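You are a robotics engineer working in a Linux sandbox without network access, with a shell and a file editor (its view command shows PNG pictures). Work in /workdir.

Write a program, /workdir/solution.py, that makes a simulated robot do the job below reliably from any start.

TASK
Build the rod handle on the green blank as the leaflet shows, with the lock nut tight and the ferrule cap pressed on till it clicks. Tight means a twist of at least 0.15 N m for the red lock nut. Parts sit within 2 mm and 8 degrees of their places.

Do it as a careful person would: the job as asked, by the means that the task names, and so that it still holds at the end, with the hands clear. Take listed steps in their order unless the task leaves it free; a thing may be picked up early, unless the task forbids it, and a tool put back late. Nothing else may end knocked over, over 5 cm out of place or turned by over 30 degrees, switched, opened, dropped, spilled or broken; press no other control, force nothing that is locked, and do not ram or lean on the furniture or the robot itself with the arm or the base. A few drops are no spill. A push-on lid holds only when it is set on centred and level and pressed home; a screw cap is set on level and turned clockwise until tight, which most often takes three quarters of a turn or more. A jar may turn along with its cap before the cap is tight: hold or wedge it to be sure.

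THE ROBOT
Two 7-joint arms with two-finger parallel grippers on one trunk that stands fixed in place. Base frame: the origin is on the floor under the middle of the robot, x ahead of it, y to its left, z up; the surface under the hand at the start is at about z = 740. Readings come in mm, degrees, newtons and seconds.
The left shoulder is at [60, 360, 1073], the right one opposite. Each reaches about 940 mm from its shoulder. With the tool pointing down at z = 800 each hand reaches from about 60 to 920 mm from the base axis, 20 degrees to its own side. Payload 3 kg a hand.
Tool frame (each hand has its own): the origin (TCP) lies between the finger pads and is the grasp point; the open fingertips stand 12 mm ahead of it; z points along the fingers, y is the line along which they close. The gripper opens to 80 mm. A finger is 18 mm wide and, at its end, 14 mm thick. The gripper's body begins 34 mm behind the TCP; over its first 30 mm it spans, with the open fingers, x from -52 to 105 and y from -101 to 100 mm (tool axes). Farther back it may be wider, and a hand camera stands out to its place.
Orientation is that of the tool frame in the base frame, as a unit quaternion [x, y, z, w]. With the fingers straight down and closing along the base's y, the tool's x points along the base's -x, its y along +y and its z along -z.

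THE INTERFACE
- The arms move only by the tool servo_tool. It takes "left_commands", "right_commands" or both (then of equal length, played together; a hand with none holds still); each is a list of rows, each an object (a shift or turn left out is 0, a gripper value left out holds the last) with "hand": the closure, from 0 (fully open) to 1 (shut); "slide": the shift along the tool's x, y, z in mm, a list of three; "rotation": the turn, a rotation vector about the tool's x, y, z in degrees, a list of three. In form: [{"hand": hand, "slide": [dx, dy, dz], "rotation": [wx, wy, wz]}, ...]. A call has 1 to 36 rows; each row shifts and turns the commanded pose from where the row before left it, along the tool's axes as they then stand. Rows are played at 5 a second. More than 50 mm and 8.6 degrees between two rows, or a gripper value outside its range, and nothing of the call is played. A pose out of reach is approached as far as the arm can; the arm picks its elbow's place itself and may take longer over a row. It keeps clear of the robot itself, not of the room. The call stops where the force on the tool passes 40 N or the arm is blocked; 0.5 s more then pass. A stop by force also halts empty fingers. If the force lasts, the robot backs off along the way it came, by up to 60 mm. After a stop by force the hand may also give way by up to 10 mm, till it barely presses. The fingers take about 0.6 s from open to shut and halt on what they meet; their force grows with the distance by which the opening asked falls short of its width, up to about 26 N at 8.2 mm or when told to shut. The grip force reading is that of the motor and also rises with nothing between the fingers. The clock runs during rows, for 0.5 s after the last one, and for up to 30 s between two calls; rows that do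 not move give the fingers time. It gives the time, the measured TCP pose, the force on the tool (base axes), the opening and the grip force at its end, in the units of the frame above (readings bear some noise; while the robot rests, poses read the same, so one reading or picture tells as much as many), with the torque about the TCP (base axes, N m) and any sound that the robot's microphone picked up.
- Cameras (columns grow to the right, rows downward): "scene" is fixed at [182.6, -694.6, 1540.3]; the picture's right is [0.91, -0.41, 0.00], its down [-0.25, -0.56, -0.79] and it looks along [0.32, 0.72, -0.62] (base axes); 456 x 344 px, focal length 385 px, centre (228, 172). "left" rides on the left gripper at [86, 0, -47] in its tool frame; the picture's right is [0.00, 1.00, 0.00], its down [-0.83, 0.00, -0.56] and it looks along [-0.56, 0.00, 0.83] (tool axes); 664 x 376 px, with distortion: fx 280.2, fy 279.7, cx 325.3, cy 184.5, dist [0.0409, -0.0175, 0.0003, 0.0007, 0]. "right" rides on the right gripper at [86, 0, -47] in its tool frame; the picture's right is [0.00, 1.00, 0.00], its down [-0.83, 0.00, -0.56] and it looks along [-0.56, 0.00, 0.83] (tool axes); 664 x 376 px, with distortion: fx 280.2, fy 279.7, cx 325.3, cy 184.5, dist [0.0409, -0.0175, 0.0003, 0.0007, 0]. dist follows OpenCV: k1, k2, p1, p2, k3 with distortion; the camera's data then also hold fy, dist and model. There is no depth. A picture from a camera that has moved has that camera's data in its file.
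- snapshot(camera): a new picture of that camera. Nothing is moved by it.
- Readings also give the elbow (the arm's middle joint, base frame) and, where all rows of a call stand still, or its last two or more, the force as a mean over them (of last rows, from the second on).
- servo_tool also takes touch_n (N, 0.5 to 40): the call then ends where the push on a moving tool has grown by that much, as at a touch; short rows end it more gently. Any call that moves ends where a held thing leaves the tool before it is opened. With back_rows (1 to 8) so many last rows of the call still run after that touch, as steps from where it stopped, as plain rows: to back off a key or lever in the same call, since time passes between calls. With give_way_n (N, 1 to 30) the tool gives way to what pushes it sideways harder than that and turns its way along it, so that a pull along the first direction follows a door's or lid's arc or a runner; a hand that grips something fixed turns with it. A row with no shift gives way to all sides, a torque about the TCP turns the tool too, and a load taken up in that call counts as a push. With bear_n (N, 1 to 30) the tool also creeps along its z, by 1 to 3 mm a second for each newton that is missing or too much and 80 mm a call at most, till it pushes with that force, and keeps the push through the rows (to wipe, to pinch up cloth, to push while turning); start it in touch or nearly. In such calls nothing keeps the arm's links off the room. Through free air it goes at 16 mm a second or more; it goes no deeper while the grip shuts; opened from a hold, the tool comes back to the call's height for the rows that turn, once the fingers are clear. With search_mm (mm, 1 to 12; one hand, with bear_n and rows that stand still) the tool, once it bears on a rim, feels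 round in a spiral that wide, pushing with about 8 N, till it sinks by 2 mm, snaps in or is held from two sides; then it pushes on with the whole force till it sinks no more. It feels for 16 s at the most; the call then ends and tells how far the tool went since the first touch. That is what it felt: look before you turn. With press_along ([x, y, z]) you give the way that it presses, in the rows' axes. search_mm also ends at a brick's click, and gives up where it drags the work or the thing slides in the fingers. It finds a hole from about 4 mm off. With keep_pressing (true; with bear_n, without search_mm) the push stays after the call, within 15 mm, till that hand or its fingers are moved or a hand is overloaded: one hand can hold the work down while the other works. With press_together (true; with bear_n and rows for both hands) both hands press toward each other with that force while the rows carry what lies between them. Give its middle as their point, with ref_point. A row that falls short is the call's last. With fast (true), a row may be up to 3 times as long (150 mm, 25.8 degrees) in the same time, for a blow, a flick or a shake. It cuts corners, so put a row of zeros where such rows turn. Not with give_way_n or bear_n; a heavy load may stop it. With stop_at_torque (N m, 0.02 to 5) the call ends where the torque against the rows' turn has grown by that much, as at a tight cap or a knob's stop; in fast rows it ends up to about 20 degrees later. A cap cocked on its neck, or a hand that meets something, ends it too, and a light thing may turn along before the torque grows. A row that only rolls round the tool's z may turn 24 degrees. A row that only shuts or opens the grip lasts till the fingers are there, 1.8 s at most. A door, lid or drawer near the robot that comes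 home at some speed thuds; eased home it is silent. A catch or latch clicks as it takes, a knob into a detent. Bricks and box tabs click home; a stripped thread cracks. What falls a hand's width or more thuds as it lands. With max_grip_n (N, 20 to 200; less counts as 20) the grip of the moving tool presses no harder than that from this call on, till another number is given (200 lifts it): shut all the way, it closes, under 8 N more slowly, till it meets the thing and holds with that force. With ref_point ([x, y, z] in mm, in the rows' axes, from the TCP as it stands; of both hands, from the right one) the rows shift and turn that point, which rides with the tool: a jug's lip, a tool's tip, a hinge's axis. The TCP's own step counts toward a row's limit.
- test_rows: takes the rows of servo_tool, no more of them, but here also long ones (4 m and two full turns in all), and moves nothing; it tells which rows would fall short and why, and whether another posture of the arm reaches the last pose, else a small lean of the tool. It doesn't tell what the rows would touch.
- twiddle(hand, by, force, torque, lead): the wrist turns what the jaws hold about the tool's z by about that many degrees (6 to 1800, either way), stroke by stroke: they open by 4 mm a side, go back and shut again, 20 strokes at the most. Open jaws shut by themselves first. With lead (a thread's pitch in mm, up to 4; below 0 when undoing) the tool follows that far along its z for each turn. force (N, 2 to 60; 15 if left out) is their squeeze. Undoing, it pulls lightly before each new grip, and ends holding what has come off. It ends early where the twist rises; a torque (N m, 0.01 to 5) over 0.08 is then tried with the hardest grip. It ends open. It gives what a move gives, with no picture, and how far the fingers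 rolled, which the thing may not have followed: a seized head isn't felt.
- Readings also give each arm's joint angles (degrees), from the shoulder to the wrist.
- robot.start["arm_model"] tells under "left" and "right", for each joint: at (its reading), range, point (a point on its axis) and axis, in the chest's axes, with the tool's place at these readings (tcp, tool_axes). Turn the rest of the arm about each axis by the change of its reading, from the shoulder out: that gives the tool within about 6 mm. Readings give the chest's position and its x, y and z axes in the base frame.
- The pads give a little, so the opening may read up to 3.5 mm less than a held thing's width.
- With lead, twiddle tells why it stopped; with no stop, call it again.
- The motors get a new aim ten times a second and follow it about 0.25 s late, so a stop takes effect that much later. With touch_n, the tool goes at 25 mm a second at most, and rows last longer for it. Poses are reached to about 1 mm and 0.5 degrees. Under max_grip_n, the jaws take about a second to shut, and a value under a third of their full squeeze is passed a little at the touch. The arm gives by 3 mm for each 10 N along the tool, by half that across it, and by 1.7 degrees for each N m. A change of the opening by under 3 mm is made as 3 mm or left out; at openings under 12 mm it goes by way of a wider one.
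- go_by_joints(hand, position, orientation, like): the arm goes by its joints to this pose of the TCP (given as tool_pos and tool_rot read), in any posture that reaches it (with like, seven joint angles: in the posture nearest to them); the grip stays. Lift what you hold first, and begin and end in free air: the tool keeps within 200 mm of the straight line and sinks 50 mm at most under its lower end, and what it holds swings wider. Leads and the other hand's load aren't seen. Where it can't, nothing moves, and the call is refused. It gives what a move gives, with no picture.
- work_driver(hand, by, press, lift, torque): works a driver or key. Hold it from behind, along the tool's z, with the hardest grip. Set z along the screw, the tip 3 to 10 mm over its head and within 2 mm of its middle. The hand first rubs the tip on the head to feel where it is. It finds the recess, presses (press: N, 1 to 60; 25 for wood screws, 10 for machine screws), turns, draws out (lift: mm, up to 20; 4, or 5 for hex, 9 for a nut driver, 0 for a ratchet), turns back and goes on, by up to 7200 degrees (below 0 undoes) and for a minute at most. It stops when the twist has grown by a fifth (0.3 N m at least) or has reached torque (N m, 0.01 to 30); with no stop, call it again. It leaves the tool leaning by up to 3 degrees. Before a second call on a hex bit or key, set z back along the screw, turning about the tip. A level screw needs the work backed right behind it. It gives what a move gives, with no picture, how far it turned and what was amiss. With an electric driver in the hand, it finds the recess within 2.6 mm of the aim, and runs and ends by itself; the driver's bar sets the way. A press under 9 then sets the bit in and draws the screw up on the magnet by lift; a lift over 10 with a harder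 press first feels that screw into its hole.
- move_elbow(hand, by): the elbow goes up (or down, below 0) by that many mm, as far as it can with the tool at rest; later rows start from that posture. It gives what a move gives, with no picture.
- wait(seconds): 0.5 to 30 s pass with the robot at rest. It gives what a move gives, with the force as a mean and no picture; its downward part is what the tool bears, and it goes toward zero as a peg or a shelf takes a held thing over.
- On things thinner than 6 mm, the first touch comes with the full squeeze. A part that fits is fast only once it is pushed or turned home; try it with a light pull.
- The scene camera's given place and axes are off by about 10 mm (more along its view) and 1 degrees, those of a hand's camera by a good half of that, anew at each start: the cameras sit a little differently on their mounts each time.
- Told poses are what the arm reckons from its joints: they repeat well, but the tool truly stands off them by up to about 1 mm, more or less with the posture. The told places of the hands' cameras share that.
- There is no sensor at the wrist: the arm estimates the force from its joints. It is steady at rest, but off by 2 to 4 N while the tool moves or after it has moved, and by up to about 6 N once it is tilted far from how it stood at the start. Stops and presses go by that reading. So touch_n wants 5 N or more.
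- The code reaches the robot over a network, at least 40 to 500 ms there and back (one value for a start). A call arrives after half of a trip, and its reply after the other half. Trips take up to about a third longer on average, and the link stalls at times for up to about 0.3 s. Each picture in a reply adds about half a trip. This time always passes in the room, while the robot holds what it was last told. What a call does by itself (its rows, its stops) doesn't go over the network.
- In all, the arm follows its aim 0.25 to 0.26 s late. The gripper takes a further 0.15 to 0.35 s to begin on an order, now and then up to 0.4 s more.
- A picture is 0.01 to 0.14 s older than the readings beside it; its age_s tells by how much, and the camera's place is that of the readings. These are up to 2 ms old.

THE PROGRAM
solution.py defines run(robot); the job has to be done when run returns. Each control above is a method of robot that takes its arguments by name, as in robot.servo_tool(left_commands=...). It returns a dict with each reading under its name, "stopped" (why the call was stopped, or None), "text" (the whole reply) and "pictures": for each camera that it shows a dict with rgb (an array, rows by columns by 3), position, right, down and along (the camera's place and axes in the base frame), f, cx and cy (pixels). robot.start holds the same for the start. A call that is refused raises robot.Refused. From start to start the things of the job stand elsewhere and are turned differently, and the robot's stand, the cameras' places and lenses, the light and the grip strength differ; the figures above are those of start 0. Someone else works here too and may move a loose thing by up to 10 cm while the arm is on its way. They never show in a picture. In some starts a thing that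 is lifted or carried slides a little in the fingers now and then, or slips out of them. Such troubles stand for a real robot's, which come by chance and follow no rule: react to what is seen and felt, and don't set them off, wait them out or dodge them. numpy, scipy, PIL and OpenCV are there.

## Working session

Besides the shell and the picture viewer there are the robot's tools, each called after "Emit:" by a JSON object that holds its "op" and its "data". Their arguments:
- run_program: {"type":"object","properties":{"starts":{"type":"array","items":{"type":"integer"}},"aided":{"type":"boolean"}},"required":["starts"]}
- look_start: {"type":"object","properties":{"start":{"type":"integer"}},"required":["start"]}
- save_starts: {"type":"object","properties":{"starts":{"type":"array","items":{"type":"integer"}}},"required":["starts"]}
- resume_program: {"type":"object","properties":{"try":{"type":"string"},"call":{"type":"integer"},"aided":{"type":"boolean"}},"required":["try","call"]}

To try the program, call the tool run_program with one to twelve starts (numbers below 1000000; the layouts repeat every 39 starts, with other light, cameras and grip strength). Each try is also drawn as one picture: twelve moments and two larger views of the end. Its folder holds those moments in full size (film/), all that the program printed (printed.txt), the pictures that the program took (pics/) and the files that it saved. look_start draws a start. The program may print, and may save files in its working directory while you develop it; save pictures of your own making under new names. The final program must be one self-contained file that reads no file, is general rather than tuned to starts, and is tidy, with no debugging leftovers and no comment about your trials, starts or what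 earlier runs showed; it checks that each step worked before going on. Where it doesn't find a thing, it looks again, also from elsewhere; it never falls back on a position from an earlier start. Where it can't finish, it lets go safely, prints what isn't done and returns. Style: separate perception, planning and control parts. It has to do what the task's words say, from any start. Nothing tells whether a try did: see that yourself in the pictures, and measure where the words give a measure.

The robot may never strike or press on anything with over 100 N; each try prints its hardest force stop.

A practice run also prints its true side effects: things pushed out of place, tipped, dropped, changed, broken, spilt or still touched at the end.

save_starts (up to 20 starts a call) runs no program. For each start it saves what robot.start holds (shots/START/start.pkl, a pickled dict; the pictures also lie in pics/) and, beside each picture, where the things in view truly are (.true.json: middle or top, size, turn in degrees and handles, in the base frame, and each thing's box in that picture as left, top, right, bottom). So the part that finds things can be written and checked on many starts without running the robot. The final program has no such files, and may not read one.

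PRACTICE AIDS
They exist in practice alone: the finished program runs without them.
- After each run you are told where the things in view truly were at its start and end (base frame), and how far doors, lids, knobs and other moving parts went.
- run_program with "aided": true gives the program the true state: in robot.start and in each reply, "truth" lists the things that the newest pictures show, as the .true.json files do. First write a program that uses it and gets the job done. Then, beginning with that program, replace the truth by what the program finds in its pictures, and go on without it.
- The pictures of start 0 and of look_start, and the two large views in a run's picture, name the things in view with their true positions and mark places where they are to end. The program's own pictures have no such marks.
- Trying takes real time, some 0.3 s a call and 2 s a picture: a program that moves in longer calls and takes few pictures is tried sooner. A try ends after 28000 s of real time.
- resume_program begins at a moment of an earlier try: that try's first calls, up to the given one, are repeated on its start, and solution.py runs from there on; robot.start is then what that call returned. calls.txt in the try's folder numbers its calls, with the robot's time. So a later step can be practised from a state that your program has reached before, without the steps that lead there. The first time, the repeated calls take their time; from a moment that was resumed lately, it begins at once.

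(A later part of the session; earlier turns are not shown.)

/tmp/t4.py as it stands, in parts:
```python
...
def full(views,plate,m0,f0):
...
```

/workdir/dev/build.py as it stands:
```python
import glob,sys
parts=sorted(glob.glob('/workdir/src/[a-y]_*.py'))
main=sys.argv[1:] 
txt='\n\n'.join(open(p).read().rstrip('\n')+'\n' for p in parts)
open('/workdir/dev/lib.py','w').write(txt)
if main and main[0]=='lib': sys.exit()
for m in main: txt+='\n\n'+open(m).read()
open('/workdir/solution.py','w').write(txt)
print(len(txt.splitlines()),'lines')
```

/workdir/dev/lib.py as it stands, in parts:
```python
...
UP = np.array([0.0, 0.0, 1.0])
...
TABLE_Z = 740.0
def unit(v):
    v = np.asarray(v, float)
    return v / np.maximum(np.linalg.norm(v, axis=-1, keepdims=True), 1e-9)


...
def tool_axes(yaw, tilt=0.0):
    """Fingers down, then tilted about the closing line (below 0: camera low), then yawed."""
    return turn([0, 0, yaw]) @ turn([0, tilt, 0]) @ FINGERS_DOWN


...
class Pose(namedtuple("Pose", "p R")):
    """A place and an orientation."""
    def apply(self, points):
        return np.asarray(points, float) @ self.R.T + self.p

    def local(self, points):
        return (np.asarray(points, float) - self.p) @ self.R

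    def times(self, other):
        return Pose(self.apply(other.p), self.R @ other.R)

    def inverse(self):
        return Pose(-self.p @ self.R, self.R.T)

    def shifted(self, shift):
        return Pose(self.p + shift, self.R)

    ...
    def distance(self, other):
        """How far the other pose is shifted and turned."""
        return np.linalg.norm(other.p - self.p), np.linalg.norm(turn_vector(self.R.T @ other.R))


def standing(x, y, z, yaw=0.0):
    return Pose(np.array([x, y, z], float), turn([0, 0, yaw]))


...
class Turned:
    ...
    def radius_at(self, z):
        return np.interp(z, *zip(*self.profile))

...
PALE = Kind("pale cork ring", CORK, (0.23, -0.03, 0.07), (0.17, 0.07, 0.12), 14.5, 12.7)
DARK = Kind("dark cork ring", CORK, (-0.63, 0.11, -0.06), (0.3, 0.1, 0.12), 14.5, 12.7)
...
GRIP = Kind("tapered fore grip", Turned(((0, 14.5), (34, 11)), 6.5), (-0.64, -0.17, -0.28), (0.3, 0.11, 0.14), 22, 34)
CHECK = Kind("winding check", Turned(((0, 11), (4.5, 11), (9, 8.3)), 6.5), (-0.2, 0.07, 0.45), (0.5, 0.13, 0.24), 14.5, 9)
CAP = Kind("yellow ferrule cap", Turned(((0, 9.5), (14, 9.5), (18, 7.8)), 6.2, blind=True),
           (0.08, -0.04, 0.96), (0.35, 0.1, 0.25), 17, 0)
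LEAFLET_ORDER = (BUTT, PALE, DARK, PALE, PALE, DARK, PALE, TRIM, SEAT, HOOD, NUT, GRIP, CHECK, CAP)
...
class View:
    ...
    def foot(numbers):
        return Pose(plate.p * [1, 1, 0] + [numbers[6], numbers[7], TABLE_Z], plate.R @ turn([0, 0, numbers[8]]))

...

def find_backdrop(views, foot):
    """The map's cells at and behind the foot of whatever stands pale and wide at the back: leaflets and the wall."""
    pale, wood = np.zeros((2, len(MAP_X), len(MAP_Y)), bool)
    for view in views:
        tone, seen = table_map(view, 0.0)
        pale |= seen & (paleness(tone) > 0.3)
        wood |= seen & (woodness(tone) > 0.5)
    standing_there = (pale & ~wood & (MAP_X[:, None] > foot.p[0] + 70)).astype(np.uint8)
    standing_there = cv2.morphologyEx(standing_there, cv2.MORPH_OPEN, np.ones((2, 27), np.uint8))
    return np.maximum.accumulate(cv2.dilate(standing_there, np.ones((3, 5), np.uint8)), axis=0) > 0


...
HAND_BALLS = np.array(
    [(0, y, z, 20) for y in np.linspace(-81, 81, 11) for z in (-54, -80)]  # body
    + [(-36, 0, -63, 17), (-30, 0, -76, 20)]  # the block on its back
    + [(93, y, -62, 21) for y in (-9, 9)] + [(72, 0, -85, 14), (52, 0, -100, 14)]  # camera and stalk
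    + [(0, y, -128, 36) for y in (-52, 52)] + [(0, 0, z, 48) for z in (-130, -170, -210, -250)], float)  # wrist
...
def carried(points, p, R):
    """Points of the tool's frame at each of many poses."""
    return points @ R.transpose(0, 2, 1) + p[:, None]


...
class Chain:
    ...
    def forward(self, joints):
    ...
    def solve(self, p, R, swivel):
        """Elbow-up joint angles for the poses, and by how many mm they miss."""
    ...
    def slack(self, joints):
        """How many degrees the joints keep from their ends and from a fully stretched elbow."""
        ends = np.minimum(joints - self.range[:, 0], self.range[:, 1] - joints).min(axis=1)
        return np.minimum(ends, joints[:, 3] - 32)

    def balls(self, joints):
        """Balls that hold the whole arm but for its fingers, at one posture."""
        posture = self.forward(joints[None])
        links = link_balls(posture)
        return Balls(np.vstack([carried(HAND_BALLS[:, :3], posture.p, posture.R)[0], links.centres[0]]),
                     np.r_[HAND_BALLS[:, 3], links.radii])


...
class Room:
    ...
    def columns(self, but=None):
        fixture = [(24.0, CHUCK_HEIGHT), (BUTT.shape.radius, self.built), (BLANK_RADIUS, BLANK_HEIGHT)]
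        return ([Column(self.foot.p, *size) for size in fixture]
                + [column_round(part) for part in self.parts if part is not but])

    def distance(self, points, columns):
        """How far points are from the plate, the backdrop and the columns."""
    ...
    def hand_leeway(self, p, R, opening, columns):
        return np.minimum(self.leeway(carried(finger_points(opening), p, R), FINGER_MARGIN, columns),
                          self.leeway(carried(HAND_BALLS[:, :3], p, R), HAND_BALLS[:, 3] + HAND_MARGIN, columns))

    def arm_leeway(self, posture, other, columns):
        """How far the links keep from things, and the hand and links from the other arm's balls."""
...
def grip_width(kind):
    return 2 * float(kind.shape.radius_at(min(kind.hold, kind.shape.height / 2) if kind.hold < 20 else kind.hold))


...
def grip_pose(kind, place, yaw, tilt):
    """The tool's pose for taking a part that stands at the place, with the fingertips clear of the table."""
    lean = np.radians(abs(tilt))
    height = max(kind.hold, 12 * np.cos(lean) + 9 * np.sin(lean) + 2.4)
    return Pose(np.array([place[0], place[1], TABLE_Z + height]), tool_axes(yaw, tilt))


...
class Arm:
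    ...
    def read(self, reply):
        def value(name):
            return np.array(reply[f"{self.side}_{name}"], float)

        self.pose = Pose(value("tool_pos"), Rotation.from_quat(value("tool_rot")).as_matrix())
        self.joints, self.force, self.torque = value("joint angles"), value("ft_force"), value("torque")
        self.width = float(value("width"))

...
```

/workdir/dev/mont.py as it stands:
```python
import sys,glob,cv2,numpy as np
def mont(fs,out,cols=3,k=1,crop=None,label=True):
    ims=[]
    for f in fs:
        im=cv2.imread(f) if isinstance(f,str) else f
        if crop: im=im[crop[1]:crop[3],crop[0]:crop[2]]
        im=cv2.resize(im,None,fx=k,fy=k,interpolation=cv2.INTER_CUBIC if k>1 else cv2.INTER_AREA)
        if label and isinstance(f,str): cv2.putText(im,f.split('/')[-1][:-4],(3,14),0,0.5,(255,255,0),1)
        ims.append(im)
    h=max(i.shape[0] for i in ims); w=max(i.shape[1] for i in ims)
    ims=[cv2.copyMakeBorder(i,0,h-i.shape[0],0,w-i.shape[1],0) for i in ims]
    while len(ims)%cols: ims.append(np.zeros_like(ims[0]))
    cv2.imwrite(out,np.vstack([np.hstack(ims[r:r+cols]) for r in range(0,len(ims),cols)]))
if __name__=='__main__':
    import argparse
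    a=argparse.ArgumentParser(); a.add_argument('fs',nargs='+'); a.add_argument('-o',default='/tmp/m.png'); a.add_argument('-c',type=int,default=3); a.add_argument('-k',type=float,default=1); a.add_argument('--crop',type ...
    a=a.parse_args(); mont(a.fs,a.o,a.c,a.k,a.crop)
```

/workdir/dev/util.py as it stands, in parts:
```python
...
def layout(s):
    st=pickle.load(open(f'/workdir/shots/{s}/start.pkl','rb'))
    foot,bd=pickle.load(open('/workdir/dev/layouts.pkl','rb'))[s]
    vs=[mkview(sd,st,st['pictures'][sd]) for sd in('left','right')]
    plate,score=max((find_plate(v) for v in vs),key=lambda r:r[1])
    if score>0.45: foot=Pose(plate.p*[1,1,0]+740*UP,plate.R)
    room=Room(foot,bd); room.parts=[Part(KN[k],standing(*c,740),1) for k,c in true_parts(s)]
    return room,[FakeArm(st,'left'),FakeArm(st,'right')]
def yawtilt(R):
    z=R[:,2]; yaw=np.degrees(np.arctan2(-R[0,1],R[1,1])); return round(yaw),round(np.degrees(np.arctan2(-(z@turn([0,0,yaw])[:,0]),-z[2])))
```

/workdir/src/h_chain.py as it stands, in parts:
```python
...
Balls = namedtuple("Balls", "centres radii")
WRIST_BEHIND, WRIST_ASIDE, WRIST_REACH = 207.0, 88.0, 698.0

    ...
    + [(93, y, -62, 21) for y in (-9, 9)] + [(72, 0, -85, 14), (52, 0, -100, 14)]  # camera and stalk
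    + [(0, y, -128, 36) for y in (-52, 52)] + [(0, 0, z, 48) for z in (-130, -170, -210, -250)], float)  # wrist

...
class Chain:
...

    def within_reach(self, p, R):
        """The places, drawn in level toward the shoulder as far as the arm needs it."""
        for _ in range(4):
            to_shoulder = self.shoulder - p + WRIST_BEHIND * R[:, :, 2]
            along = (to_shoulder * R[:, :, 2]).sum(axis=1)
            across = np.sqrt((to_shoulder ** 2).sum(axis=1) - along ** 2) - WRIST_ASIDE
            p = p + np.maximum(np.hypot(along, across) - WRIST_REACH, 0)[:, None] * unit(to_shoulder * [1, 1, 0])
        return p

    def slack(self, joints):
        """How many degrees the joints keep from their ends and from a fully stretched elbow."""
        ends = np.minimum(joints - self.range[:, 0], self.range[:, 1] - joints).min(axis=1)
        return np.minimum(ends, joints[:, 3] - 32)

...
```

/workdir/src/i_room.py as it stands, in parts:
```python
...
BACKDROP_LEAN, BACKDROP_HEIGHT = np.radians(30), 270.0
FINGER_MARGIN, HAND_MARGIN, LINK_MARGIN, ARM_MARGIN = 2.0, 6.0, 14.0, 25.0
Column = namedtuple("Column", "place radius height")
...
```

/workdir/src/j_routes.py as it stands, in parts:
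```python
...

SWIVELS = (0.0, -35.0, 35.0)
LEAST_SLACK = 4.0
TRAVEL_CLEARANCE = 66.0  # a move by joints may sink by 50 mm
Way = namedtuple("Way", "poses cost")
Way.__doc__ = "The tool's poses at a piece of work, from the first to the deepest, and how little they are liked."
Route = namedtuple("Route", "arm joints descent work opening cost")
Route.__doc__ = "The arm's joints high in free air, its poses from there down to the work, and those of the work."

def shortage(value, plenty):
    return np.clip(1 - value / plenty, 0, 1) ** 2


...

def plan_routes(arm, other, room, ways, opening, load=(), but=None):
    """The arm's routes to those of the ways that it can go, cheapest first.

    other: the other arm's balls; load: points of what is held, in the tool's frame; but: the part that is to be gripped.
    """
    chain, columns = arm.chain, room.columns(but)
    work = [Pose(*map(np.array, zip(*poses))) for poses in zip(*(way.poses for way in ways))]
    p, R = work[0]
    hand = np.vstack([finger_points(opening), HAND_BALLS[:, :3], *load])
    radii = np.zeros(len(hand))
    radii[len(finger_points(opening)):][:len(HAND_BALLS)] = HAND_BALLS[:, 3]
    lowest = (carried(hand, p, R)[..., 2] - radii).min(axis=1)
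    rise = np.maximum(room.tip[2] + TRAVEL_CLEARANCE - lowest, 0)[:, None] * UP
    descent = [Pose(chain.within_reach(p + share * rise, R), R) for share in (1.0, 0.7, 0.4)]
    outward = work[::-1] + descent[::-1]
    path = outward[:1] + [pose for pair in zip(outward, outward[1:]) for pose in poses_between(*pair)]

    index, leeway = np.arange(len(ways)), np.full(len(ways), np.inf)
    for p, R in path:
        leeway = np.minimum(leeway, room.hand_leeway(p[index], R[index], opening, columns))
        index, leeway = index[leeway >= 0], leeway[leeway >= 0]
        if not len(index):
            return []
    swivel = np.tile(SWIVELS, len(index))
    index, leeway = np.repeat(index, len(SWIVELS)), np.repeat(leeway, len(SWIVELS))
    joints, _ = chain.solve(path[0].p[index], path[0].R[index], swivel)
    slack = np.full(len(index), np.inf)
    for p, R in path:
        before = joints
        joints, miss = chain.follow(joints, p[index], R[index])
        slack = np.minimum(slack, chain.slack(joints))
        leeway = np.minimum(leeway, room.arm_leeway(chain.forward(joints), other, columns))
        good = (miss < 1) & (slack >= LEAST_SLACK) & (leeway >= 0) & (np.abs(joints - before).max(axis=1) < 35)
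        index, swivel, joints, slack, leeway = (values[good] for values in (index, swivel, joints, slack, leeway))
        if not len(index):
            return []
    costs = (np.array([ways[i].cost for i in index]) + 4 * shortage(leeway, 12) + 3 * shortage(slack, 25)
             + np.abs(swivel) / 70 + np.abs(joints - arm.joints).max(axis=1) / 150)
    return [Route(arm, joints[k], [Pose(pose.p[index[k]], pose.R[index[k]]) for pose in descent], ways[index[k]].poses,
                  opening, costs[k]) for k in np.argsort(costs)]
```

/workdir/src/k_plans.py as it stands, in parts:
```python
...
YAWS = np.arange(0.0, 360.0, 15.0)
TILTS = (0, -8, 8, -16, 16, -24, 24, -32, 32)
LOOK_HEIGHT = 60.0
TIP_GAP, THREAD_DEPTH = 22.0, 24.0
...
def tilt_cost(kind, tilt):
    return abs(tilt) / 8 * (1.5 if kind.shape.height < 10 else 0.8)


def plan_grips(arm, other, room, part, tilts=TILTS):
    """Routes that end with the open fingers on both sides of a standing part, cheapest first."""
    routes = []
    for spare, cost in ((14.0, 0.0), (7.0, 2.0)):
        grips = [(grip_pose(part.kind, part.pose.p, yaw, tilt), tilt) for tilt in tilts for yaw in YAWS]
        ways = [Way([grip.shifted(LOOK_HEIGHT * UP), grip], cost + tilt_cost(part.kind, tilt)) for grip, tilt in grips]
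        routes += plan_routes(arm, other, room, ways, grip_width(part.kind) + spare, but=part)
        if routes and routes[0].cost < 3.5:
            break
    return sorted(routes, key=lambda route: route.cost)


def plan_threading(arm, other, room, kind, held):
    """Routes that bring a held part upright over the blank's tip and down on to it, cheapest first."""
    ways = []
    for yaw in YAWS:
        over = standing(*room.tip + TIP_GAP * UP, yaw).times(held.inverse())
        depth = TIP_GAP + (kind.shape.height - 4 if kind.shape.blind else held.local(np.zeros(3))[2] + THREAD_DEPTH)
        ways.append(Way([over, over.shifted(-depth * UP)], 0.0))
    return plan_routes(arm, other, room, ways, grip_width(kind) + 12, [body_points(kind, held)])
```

```bash
cd /workdir; cat > /tmp/b.py <<'E'
from util import *
import lib
for s,xy in ((7,(846,-46)),(9,(817,40)),(32,(836,-3))):
    room,arms=layout(s)
    part=min(room.parts,key=lambda p:np.linalg.norm(p.pose.p[:2]-xy))
    i=LEAFLET_ORDER.index(part.kind) if part.kind not in(PALE,DARK) else 5
    room.parts=[p for p in room.parts if LEAFLET_ORDER.index(p.kind)>=i or p is part]; room.built+=sum(k.rise for k in LEAFLET_ORDER[:i])
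    cols=room.columns(part)
    print(s,room.foot.p,part.kind.name,part.pose.p, 'backdrop',room.distance(part.pose.p[None]+5*UP,[]))
    G=[(y,t) for y in range(-180,180,5) for t in range(-56,57,8)]
    P=[grip_pose(part.kind,part.pose.p,y,t) for y,t in G]; p=np.array([g.p for g in P]); R=np.array([g.R for g in P])
    hl=room.hand_leeway(p,R,grip_width(part.kind)+7,cols)
    for a,o in (arms,arms[::-1]):
        res=[]
        for sw in range(-120,121,20):
            q,m=a.chain.solve(p,R,np.full(len(p),sw*1.)); sl=a.chain.slack(q); al=room.arm_leeway(a.chain.forward(q),o.chain.balls(o.joints),cols)
            res+=[(round(min(al[k],hl[k],30)),G[k],sw,round(hl[k]),round(al[k]),round(sl[k]),round(q[k,3])) for k in np.nonzero((m<1)&(sl>1))[0]]
        print(a.side,len(res))
        for t in (24,32,40,48,56): print('   ',t,sorted([r for r in res if abs(r[1][1])==t],reverse=True)[:2])
E
dev/py /tmp/b.py | sed 's/np.float64//g'
```

```text
7 [710.97 -82.37 740.  ] dark cork ring [846. -46. 740.] backdrop [79.77]
left 154
    24 []
    32 []
    40 [(2, (145, 40), 20, 2, 54, 2, 34), (2, (145, 40), 0, 2, 52, 3, 35)]
    48 [(-3, (145, 48), 40, -3, 35, 2, 34), (-3, (145, 48), 20, -3, 35, 8, 40)]
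    56 [(-1, (175, 56), -20, -1, 63, 3, 35), (-1, (175, 56), -40, -1, 55, 6, 39)]
right 2226
    24 [(-32, (40, -24), 80, 1, -32, 1, 45), (-32, (35, -24), 80, -5, -32, 2, 46)]
    32 [(-10, (40, -32), 120, -6, -10, 8, 53), (-10, (40, -32), 100, -6, -10, 8, 53)]
    40 [(-4, (150, 40), -60, -3, -4, 6, 43), (-7, (170, 40), -60, -7, -7, 10, 57)]
    48 [(-3, (145, 48), -40, -3, -2, 7, 39), (-3, (145, 48), -60, -3, 6, 4, 38)]
    56 [(-1, (145, 56), 60, -1, 2, 4, 36), (-1, (145, 56), 40, -1, 0, 3, 35)]
9 [706.12  72.73 740.  ] pale cork ring [817.  40. 740.] backdrop [56.65]
left 3486
    24 [(-2, (130, 24), 120, -2, 14, 6, 58), (-2, (130, 24), 100, -2, 14, 6, 58)]
    32 [(-6, (10, -32), -60, -6, -6, 14, 64), (-6, (10, -32), -80, -6, -5, 12, 63)]
    40 [(-13, (90, 40), 60, -13, 44, 7, 42), (-13, (90, 40), 40, -13, 35, 11, 43)]
    48 [(-12, (90, 48), 60, -12, 55, 6, 43), (-12, (90, 48), 40, -12, 47, 11, 43)]
    56 [(-1, (175, 56), 120, -1, 11, 18, 74), (-1, (175, 56), 100, -1, 11, 18, 74)]
right 1829
    24 [(-14, (55, -24), 40, -14, 18, 1, 33), (-14, (55, -24), 20, -14, 7, 3, 35)]
    32 [(-6, (70, -32), 60, -6, 36, 3, 35), (-6, (70, -32), 40, -6, 26, 5, 37)]
    40 [(-21, (-105, 40), 40, -21, 36, 6, 41), (-21, (-105, 40), 20, -21, 23, 8, 40)]
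    48 [(-27, (-150, 48), 120, -27, -8, 22, 61), (-27, (-150, 48), 100, -27, -8, 22, 61)]
    56 [(-1, (175, 56), 120, -1, -1, 20, 52), (-1, (175, 56), 100, -1, -1, 20, 52)]
32 [707.56  17.6  740.  ] winding check [836.  -3. 740.] backdrop [73.71]
left 1811
    24 [(0, (135, 24), 60, 0, 0, 3, 35), (0, (-45, -24), 60, 0, 0, 3, 35)]
    32 [(-6, (-15, -32), 120, -6, -2, 7, 48), (-6, (-15, -32), 100, -6, -2, 7, 48)]
    40 [(-5, (105, 40), 40, -5, 25, 2, 34), (-8, (110, 40), 40, -8, 21, 4, 43)]
    48 [(-5, (105, 48), 60, -5, 6, 4, 41), (-5, (105, 48), 40, -5, 10, 9, 41)]
    56 [(-1, (175, 56), 120, -1, 11, 13, 60), (-1, (175, 56), 100, -1, 11, 13, 60)]
right 1913
    24 [(0, (25, -24), 60, 0, 1, 7, 42), (0, (-155, 24), 60, 0, 0, 7, 42)]
    32 [(-4, (-125, 32), 60, -4, 13, 5, 46), (-4, (-130, 32), 60, -4, 17, 7, 48)]
    40 [(10, (-105, 40), 60, 10, 15, 3, 36), (5, (-105, 40), 40, 10, 5, 6, 38)]
    48 [(12, (-105, 48), 60, 12, 29, 4, 43), (12, (-105, 48), 40, 12, 19, 11, 43)]
    56 [(-1, (175, 56), 120, -1, 13, 21, 53), (-1, (175, 56), 100, -1, 13, 21, 53)]
```

```bash
cd /workdir; cat > /tmp/b.py <<'E'
from util import *
for s,xy in ((7,(846,-46)),(9,(817,40))):
    room,arms=layout(s)
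    part=min(room.parts,key=lambda p:np.linalg.norm(p.pose.p[:2]-xy))
    print(s,room.foot.p,[(NK[p.kind.name],p.pose.p[:2]) for p in room.parts if np.linalg.norm(p.pose.p[:2]-xy)<170])
E
dev/py /tmp/b.py; python3 dev/mont.py shots/7/pics/000_scene.png shots/9/pics/000_scene.png /tmp/L07.png /tmp/L09.png -c 2 -k 1.2
```

```text
7 [710.97 -82.37 740.  ] [('pale', array([810., 100.])), ('dark', array([846., -46.])), ('trim', array([755.,  68.])), ('cap', array([ 849., -143.]))]
9 [706.12  72.73 740.  ] [('pale', array([790., 198.])), ('pale', array([817.,  40.])), ('seat', array([819., -20.])), ('hood', array([796., -79.])), ('nut', array([706., -62.]))]
```

View /tmp/m.png

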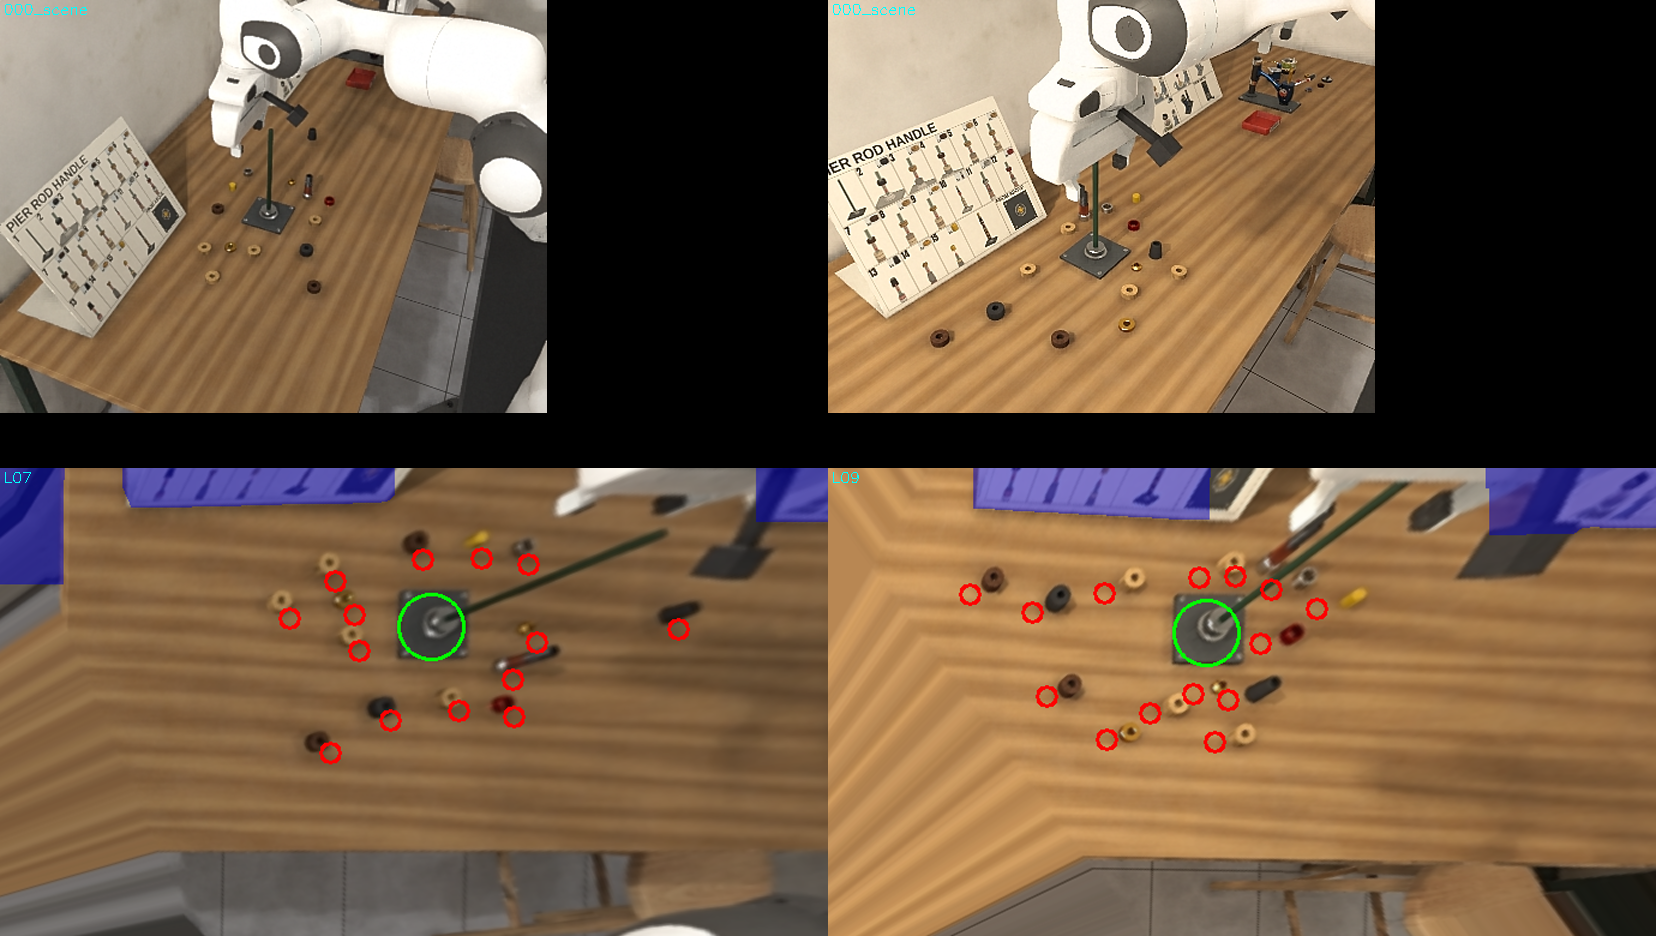

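```bash
cd /workdir; python3 - <<'E'
p='src/h_chain.py'; t=open(p).read()
t=t.replace("[(0, y, -128, 36) for y in (-52, 52)]","[(0, 52, -128, 36)]")
old=t[t.index("    def within_reach"):t.index("    def slack")]
t=t.replace(old,'''    def stretch(self, p, R):
        """The least distance between shoulder and wrist that the poses need."""
        to_shoulder = self.shoulder - p + WRIST_BEHIND * R[:, :, 2]
        along = (to_shoulder * R[:, :, 2]).sum(axis=1)
        return np.hypot(along, np.sqrt((to_shoulder ** 2).sum(axis=1) - along ** 2) - WRIST_ASIDE)

    def drawn_in(self, p, R, stretch=EASY_STRETCH):
        """The places, drawn in level toward the shoulder until they need no more than that stretch."""
        for _ in range(4):
            p = p + np.maximum(self.stretch(p, R) - stretch, 0)[:, None] * unit((self.shoulder - p) * [1, 1, 0])
        return p

''').replace("WRIST_REACH = 207.0","EASY_STRETCH = 207.0")
open(p,'w').write(t)
p='src/i_room.py'; t=open(p).read()
t=t.replace("= 2.0, 6.0, 14.0, 25.0","= 1.5, 3.0, 8.0, 20.0")
open(p,'w').write(t)
p='src/j_routes.py'; t=open(p).read()
t=t.replace("SWIVELS = (0.0, -35.0, 35.0)\n","SWIVELS, WIDE_SWIVELS = (0.0, -35.0, 35.0), (0.0, -35.0, 35.0, -70.0, 70.0, -105.0, 105.0)\n")
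t=t.replace("load=(), but=None):","load=(), but=None, swivels=SWIVELS):").replace("np.tile(SWIVELS","np.tile(swivels").replace("len(SWIVELS)","len(swivels)")
t=t.replace("""    descent = [Pose(chain.within_reach(p + share * rise, R), R) for share in (1.0, 0.7, 0.4)]
""","""    stretch = np.maximum(chain.stretch(*work[-1]), EASY_STRETCH)
    descent = [Pose(chain.drawn_in(p + rise, R), R), Pose(chain.drawn_in(p + 0.7 * rise, R, stretch), R)]
""")
t=t.replace("4 * shortage(leeway, 12)","6 * shortage(leeway, 15)")
open(p,'w').write(t)
p='src/k_plans.py'; t=open(p).read()
old=t[t.index("def plan_grips"):t.index("def plan_threading")]
t=t.replace(old,'''def plan_grips(arm, other, room, part, search):
    """Routes that end with the open fingers on both sides of a standing part, cheapest first."""
    grips = [(grip_pose(part.kind, part.pose.p, yaw, tilt), tilt) for tilt in search.tilts for yaw in search.yaws]
    ways = [Way([grip.shifted(LOOK_HEIGHT * UP), grip], search.cost + tilt_cost(part.kind, tilt)) for grip, tilt in grips]
    return plan_routes(arm, other, room, ways, grip_width(part.kind) + search.spare, but=part, swivels=search.swivels)


''')
t=t.replace("""TILTS = (0, -8, 8, -16, 16, -24, 24, -32, 32)
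""","""Search = namedtuple("Search", "yaws tilts swivels spare cost")
SEARCHES = (Search(YAWS, range(-24, 25, 8), SWIVELS, 14.0, 0.0),
            Search(np.arange(0.0, 360.0, 5.0), range(-48, 49, 8), WIDE_SWIVELS, 14.0, 0.0),
            Search(np.arange(0.0, 360.0, 5.0), range(-48, 49, 8), WIDE_SWIVELS, 7.0, 2.0))
""")
open(p,'w').write(t)
E
python3 dev/build.py lib
cat > /tmp/a.py <<'E'
from util import *
for s in map(int,sys.argv[1:]):
    room,arms=layout(s); t=time.time(); out=[]
    ok={}
    for a,o in (arms,arms[::-1]):
        ok[a.side]=[t_ for t_ in range(-48,49,8) if plan_threading(a,o.chain.balls(o.joints),room,PALE,grip_pose(PALE,[0,0],0,t_).inverse().times(standing(0,0,740)))]
    t1=time.time()-t
    for kind in LEAFLET_ORDER:
        best=[]
        for se in SEARCHES:
            for part in [p for p in room.parts if p.kind is kind]:
                for a,o in (arms,arms[::-1]):
                    best+=[(r,part) for r in plan_grips(a,o.chain.balls(o.joints),room,part,se._replace(tilts=[x for x in se.tilts if x in ok[a.side]]))[:1]]
            if best and min(b[0].cost for b in best)<4: break
        if not best:
            out.append(f'[NONE {NK[kind.name]} {[p.pose.p[:2] for p in room.parts if p.kind is kind]}]'); part=next((p for p in room.parts if p.kind is kind),None)
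        else:
            r,part=min(best,key=lambda b:b[0].cost)
            if r.cost>4: out.append(f'{NK[kind.name]}:{r.arm.side[0]}{yawtilt(r.work[-1].R)}s{r.joints[2]:.0f} {r.cost:.1f}')
        room.parts=[p for p in room.parts if p is not part]; room.built+=kind.rise
    if out or any(len(v)<13 for v in ok.values()): print(s,room.foot.p[:2].round(),{k:sorted(set(range(-48,49,8))-set(v)) for k,v in ok.items() if len(v)<13},*out,f'{time.time()-t:.0f}s',flush=True)
E
export OMP_NUM_THREADS=1 OPENBLAS_NUM_THREADS=1; dev/py /tmp/a.py $(seq 0 19) > /tmp/o1 & dev/py /tmp/a.py $(seq 20 38) > /tmp/o2; wait; cat /tmp/o1 /tmp/o2
```

```text
2 [668. -31.] {} trim:r(10, -16)s49 4.0 12s
3 [708. 121.] {'right': [0]} 7s
5 [676.  73.] {} pale:r(-165, 32)s4 4.2 10s
6 [667. -30.] {} check:l(-55, -16)s43 6.0 12s
7 [711. -82.] {'left': [0]} dark:r(145, 48)s-36 13.5 11s
9 [706.  73.] {} pale:l(-65, -24)s42 6.5 9s
10 [664. -32.] {} butt:r(-160, 40)s28 5.7 12s
11 [ 665. -236.] {'left': [-16, -8, 0, 8, 16]} 7s
17 [714.  80.] {'right': [0]} 7s
21 [617. -76.] {} [NONE grip []] 9s
25 [ 664. -134.] {} nut:l(-25, -24)s1 4.1 11s
26 [628.  88.] {} cap:l(180, -24)s-0 8.3 8s
31 [711. -72.] {'left': [0]} hood:l(-165, 8)s1 4.2 9s
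32 [708.  18.] {} check:r(-150, 32)s46 7.8 11s
33 [ 660. -125.] {} seat:r(130, 32)s-40 5.3 check:r(-140, 16)s74 8.3 14s
36 [ 673. -129.] {'left': [0]} pale:r(-135, 16)s77 5.2 10s
38 [707.  19.] {} seat:r(15, -40)s-1 4.8 12s
```

```bash
cd /workdir; python3 - <<'E'
p='src/j_routes.py'; t=open(p).read()
t=t.replace("load=(), but=None","hang=0.0, but=None").replace("load: points of what is held, in the tool's frame;","hang: how far a held part reaches below the TCP;\n   ")
old=t[t.index("    hand = np.vstack([finger_points"):t.index("    rise = ")]
t=t.replace(old,"""    lowest = np.minimum((carried(HAND_BALLS[:, :3], p, R)[..., 2] - HAND_BALLS[:, 3]).min(axis=1), p[:, 2] - max(hang, 15))
""")
t=t.replace("""    index, leeway = np.arange(len(ways))""","""    index, leeway = np.arange(len(ways))""")
t=t.replace('''Route = namedtuple("Route", "arm joints descent work opening cost")
Route.__doc__ = "The arm's joints high in free air, its poses from there down to the work, and those of the work."''',
'''Route = namedtuple("Route", "arm joints descent work opening cost deepest")
Route.__doc__ = "The joints high in free air, the poses from there down to the work, those of the work, and its joints."''')
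t=t.replace("""    joints, _ = chain.solve(path[0].p[index], path[0].R[index], swivel)
""","""    deepest = joints = chain.solve(path[0].p[index], path[0].R[index], swivel)[0]
""").replace("""        index, swivel, joints, slack, leeway = (values[good] for values in (index, swivel, joints, slack, leeway))
""","""        index, swivel, deepest, joints, slack, leeway = (v[good] for v in (index, swivel, deepest, joints, slack, leeway))
""").replace("opening, costs[k]) for","opening, costs[k], deepest[k]) for")
open(p,'w').write(t)
E
cat > src/k_plans.py <<'E'
# ======================================================================================
# Planning: grips, threading, the two-handed hold for the nut, and pressing the cap
# ======================================================================================

YAWS, FINE_YAWS = np.arange(0.0, 360.0, 15.0), np.arange(0.0, 360.0, 5.0)
Search = namedtuple("Search", "yaws tilts swivels spare cost")
SEARCHES = (Search(YAWS, range(-24, 25, 8), SWIVELS, 14.0, 0.0),
            Search(FINE_YAWS, range(-48, 49, 8), WIDE_SWIVELS, 14.0, 0.0),
            Search(FINE_YAWS, range(-48, 49, 8), WIDE_SWIVELS, 7.0, 2.0))
EASY_COST = 4.0
LOOK_HEIGHT, TIP_GAP, THREAD_DEPTH, STAND_OFF = 60.0, 24.0, 25.0, 45.0


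def grip_width(kind):
    """How wide a standing part is where the fingertips meet it."""
    return 2 * float(kind.shape.radius_at(kind.hold - 12))


def grip_pose(kind, place, yaw, tilt):
    """The tool's pose for taking a part that stands at the place, with the fingertips clear of the table."""
    lean = np.radians(abs(tilt))
    height = max(kind.hold, 12 * np.cos(lean) + 9 * np.sin(lean) + 2.4)
    return Pose(np.array([place[0], place[1], TABLE_Z + height]), tool_axes(yaw, tilt))


def tilt_cost(kind, tilt):
    return abs(tilt) / 8 * (1.5 if kind.shape.height < 10 else 0.8)


def plan_grips(arm, other, room, part, search):
    """Routes that end with the open fingers on both sides of a standing part, cheapest first."""
    grips = [(grip_pose(part.kind, part.pose.p, yaw, tilt), tilt) for tilt in search.tilts for yaw in search.yaws]
    ways = [Way([grip.shifted(LOOK_HEIGHT * UP), grip], search.cost + tilt_cost(part.kind, tilt)) for grip, tilt in grips]
    return plan_routes(arm, other, room, ways, grip_width(part.kind) + search.spare, part.kind.hold, part, search.swivels)


def thread_depth(kind, held):
    """How far below the blank's tip the foot of a held part is taken before it is let go."""
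    return kind.shape.height - 4 if kind.shape.blind else held.local(np.zeros(3))[2] + THREAD_DEPTH


def plan_threading(arm, other, room, kind, held):
    """Routes that bring a held part upright over the blank's tip and down on to it, cheapest first."""
    ways = []
    for yaw in YAWS:
        over = standing(*room.tip + TIP_GAP * UP, yaw).times(held.inverse())
        ways.append(Way([over, over.shifted(-(TIP_GAP + thread_depth(kind, held)) * UP)], 0.0))
    return plan_routes(arm, other, room, ways, grip_width(kind) + 12, held.local(np.zeros(3))[2])


def side_poses(room, height, heading, tilt, sweep=0.0):
    """A nearly level hand that comes in on the blank at that height, and then goes clockwise round it."""
    place = room.foot.apply(height * UP)
    poses = [Pose(place, tool_axes(heading - angle, tilt)) for angle in np.unique([0.0, sweep])]
    return [poses[0].shifted(-STAND_OFF * unit(poses[0].R[:, 2] * [1, 1, 0]))] + poses


def plan_nut_hold(arms, parked, room, seat_height, nut_height):
    """The routes of a hand that holds the reel seat and of one that turns the nut, or None."""
    pairs = []
    headings = np.arange(-150.0, 151.0, 10.0)
    for (holder, turner), balls in zip((arms, arms[::-1]), parked[::-1]):
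        holds = [Way(side_poses(room, seat_height, heading, tilt), cost)
                 for heading in headings for tilt, cost in ((-80, 0.0), (-72, 1.0))]
        turns = [Way(side_poses(room, nut_height, heading, tilt, sweep), cost + (60 - sweep) / 8)
                 for heading in headings for tilt, cost in ((-80, 0.0), (-72, 0.5)) for sweep in (60.0, 40.0)]
        tried = []
        for hold in plan_routes(holder, balls, room, holds, 44.0):
            if len(tried) < 5 and all(hold.work[-1].distance(pose)[1] > 15 for pose in tried):
                tried.append(hold.work[-1])
                pairs += [(hold, route) for route in plan_routes(turner, holder.chain.balls(hold.deepest), room, turns, 42.0)[:1]]
    return min(pairs, key=lambda pair: pair[0].cost + pair[1].cost, default=None)


def plan_pressing(arm, other, room, top):
    """Routes that set the shut fingertips on the point, cheapest first."""
    ways = []
    for tilt in (0, -8, 8, -16, 16):
        for yaw in YAWS:
            R = tool_axes(yaw, tilt)
            touch = Pose(top - 12 * R[:, 2], R)
            ways.append(Way([touch.shifted(20 * UP), touch.shifted(9 * UP)], abs(tilt) / 2))
    return plan_routes(arm, other, room, ways, 0.0)
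E
python3 dev/build.py lib
cat > /tmp/b.py <<'E'
from util import *
for s in map(int,sys.argv[1:]):
    room,arms=layout(s); t=time.time()
    room.parts=[p for p in room.parts if p.kind in(GRIP,CHECK,CAP)]; room.built=202
    r=plan_nut_hold(arms,[a.chain.balls(a.joints) for a in arms],room,138,192)
    print(s,room.foot.p[:2].round(),*([f'{x.arm.side} {[yawtilt(w.R) for w in x.work[1:]]} {x.cost:.1f} {x.deepest.round()}' for x in r] if r else ['NONE']),f'{time.time()-t:.0f}s')
E
export OMP_NUM_THREADS=1 OPENBLAS_NUM_THREADS=1; dev/py /tmp/b.py 0 1 2 3 4 5 7 8 > /tmp/o1 & dev/py /tmp/b.py 9 11 14 15 16 18 31 36  > /tmp/o2; wait; cat /tmp/o1 /tmp/o2
```

```text
0 [612.  25.] left [(-90, -80)] 4.2 [  16.   37.    0.  111.   99.   73. -149.] right [(130, -80), (70, -80)] 4.8 [  26.   27.    0.  119.  126.   57. -153.] 1s
1 [ 615. -182.] left [(-100, -80)] 4.1 [  33.   53.    0.   82.  100.   67. -136.] right [(120, -80), (60, -80)] 4.8 [   4.   18.    0.  134.  117.   66. -155.] 1s
2 [668. -31.] left [(-100, -80)] 4.1 [  18.   51.    0.   88.   89.   77. -138.] right [(120, -80), (60, -80)] 4.8 [  20.   29.    1.  116.  130.   54. -154.] 1s
3 [708. 121.] right [(100, -80)] 4.1 [  24.   64.    0.   64.   91.   73. -127.] left [(-60, -80), (-120, -80)] 4.8 [   3.   61.    0.   61.   66.  107. -128.] 1s
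4 [ 663. -132.] left [(-110, -80)] 4.1 [  25.   63.    0.   66.   85.   80. -128.] right [(110, -80), (50, -80)] 4.8 [  12.   23.    0.  126.  134.   56. -158.] 1s
5 [676.  73.] right [(90, -80)] 4.2 [  23.   49.    0.   90.  101.   67. -139.] left [(-70, -80), (-130, -80)] 4.8 [   8.   63.    0.   56.   64.  112. -128.] 1s
7 [711. -82.] left [(-100, -80)] 4.1 [  21.   61.    0.   69.   89.   75. -129.] right [(110, -80), (50, -80)] 5.3 [  38.   32.  -23.  115.  141.   57. -148.] 1s
8 [612.  76.] left [(-90, -80)] 4.2 [  10.   36.    0.  114.   94.   76. -150.] right [(130, -80), (70, -80)] 4.7 [  30.   30.    1.  113.  130.   53. -153.] 1s
9 [706.  73.] right [(90, -80)] 4.1 [  22.   54.    0.   82.   99.   67. -135.] left [(-60, -80), (-120, -80)] 4.9 [   7.   62.    0.   60.   69.  104. -126.] 1s
11 [ 665. -236.] left [(-100, -80)] 4.1 [  35.   69.    0.   55.   95.   64. -123.] right [(120, -80), (60, -80)] 4.8 [  -2.   24.    0.  125.  109.   67. -150.] 1s
14 [714.  19.] right [(110, -80)] 4.1 [  15.   65.    0.   62.   79.   88. -127.] left [(-50, -80), (-110, -80)] 5.0 [  12.   56.    0.   70.   77.   91. -127.] 1s
15 [614. 121.] right [(100, -80)] 4.2 [  28.   48.    0.   91.   97.   71. -140.] left [(-60, -80), (-120, -80)] 4.9 [   4.   43.    0.   93.   64.  100. -140.] 1s
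16 [ 608. -173.] left [(-100, -80)] 4.1 [  32.   52.    0.   86.  100.   67. -137.] right [(120, -80), (60, -80)] 4.8 [   5.   17.    0.  135.  118.   65. -156.] 1s
18 [609. -80.] left [(-90, -80)] 4.2 [  26.   42.    0.  104.  106.   67. -146.] right [(130, -80), (70, -80)] 4.8 [  14.   22.    0.  128.  116.   64. -153.] 1s
31 [711. -72.] left [(-100, -80)] 4.1 [  20.   60.    0.   71.   89.   76. -130.] right [(110, -80), (50, -80)] 5.3 [  38.   32.  -22.  114.  141.   56. -149.] 1s
36 [ 673. -129.] left [(-110, -80)] 4.2 [  25.   64.    0.   63.   85.   80. -127.] right [(110, -80), (50, -80)] 4.8 [  12.   24.    1.  124.  134.   55. -157.] 1s
```

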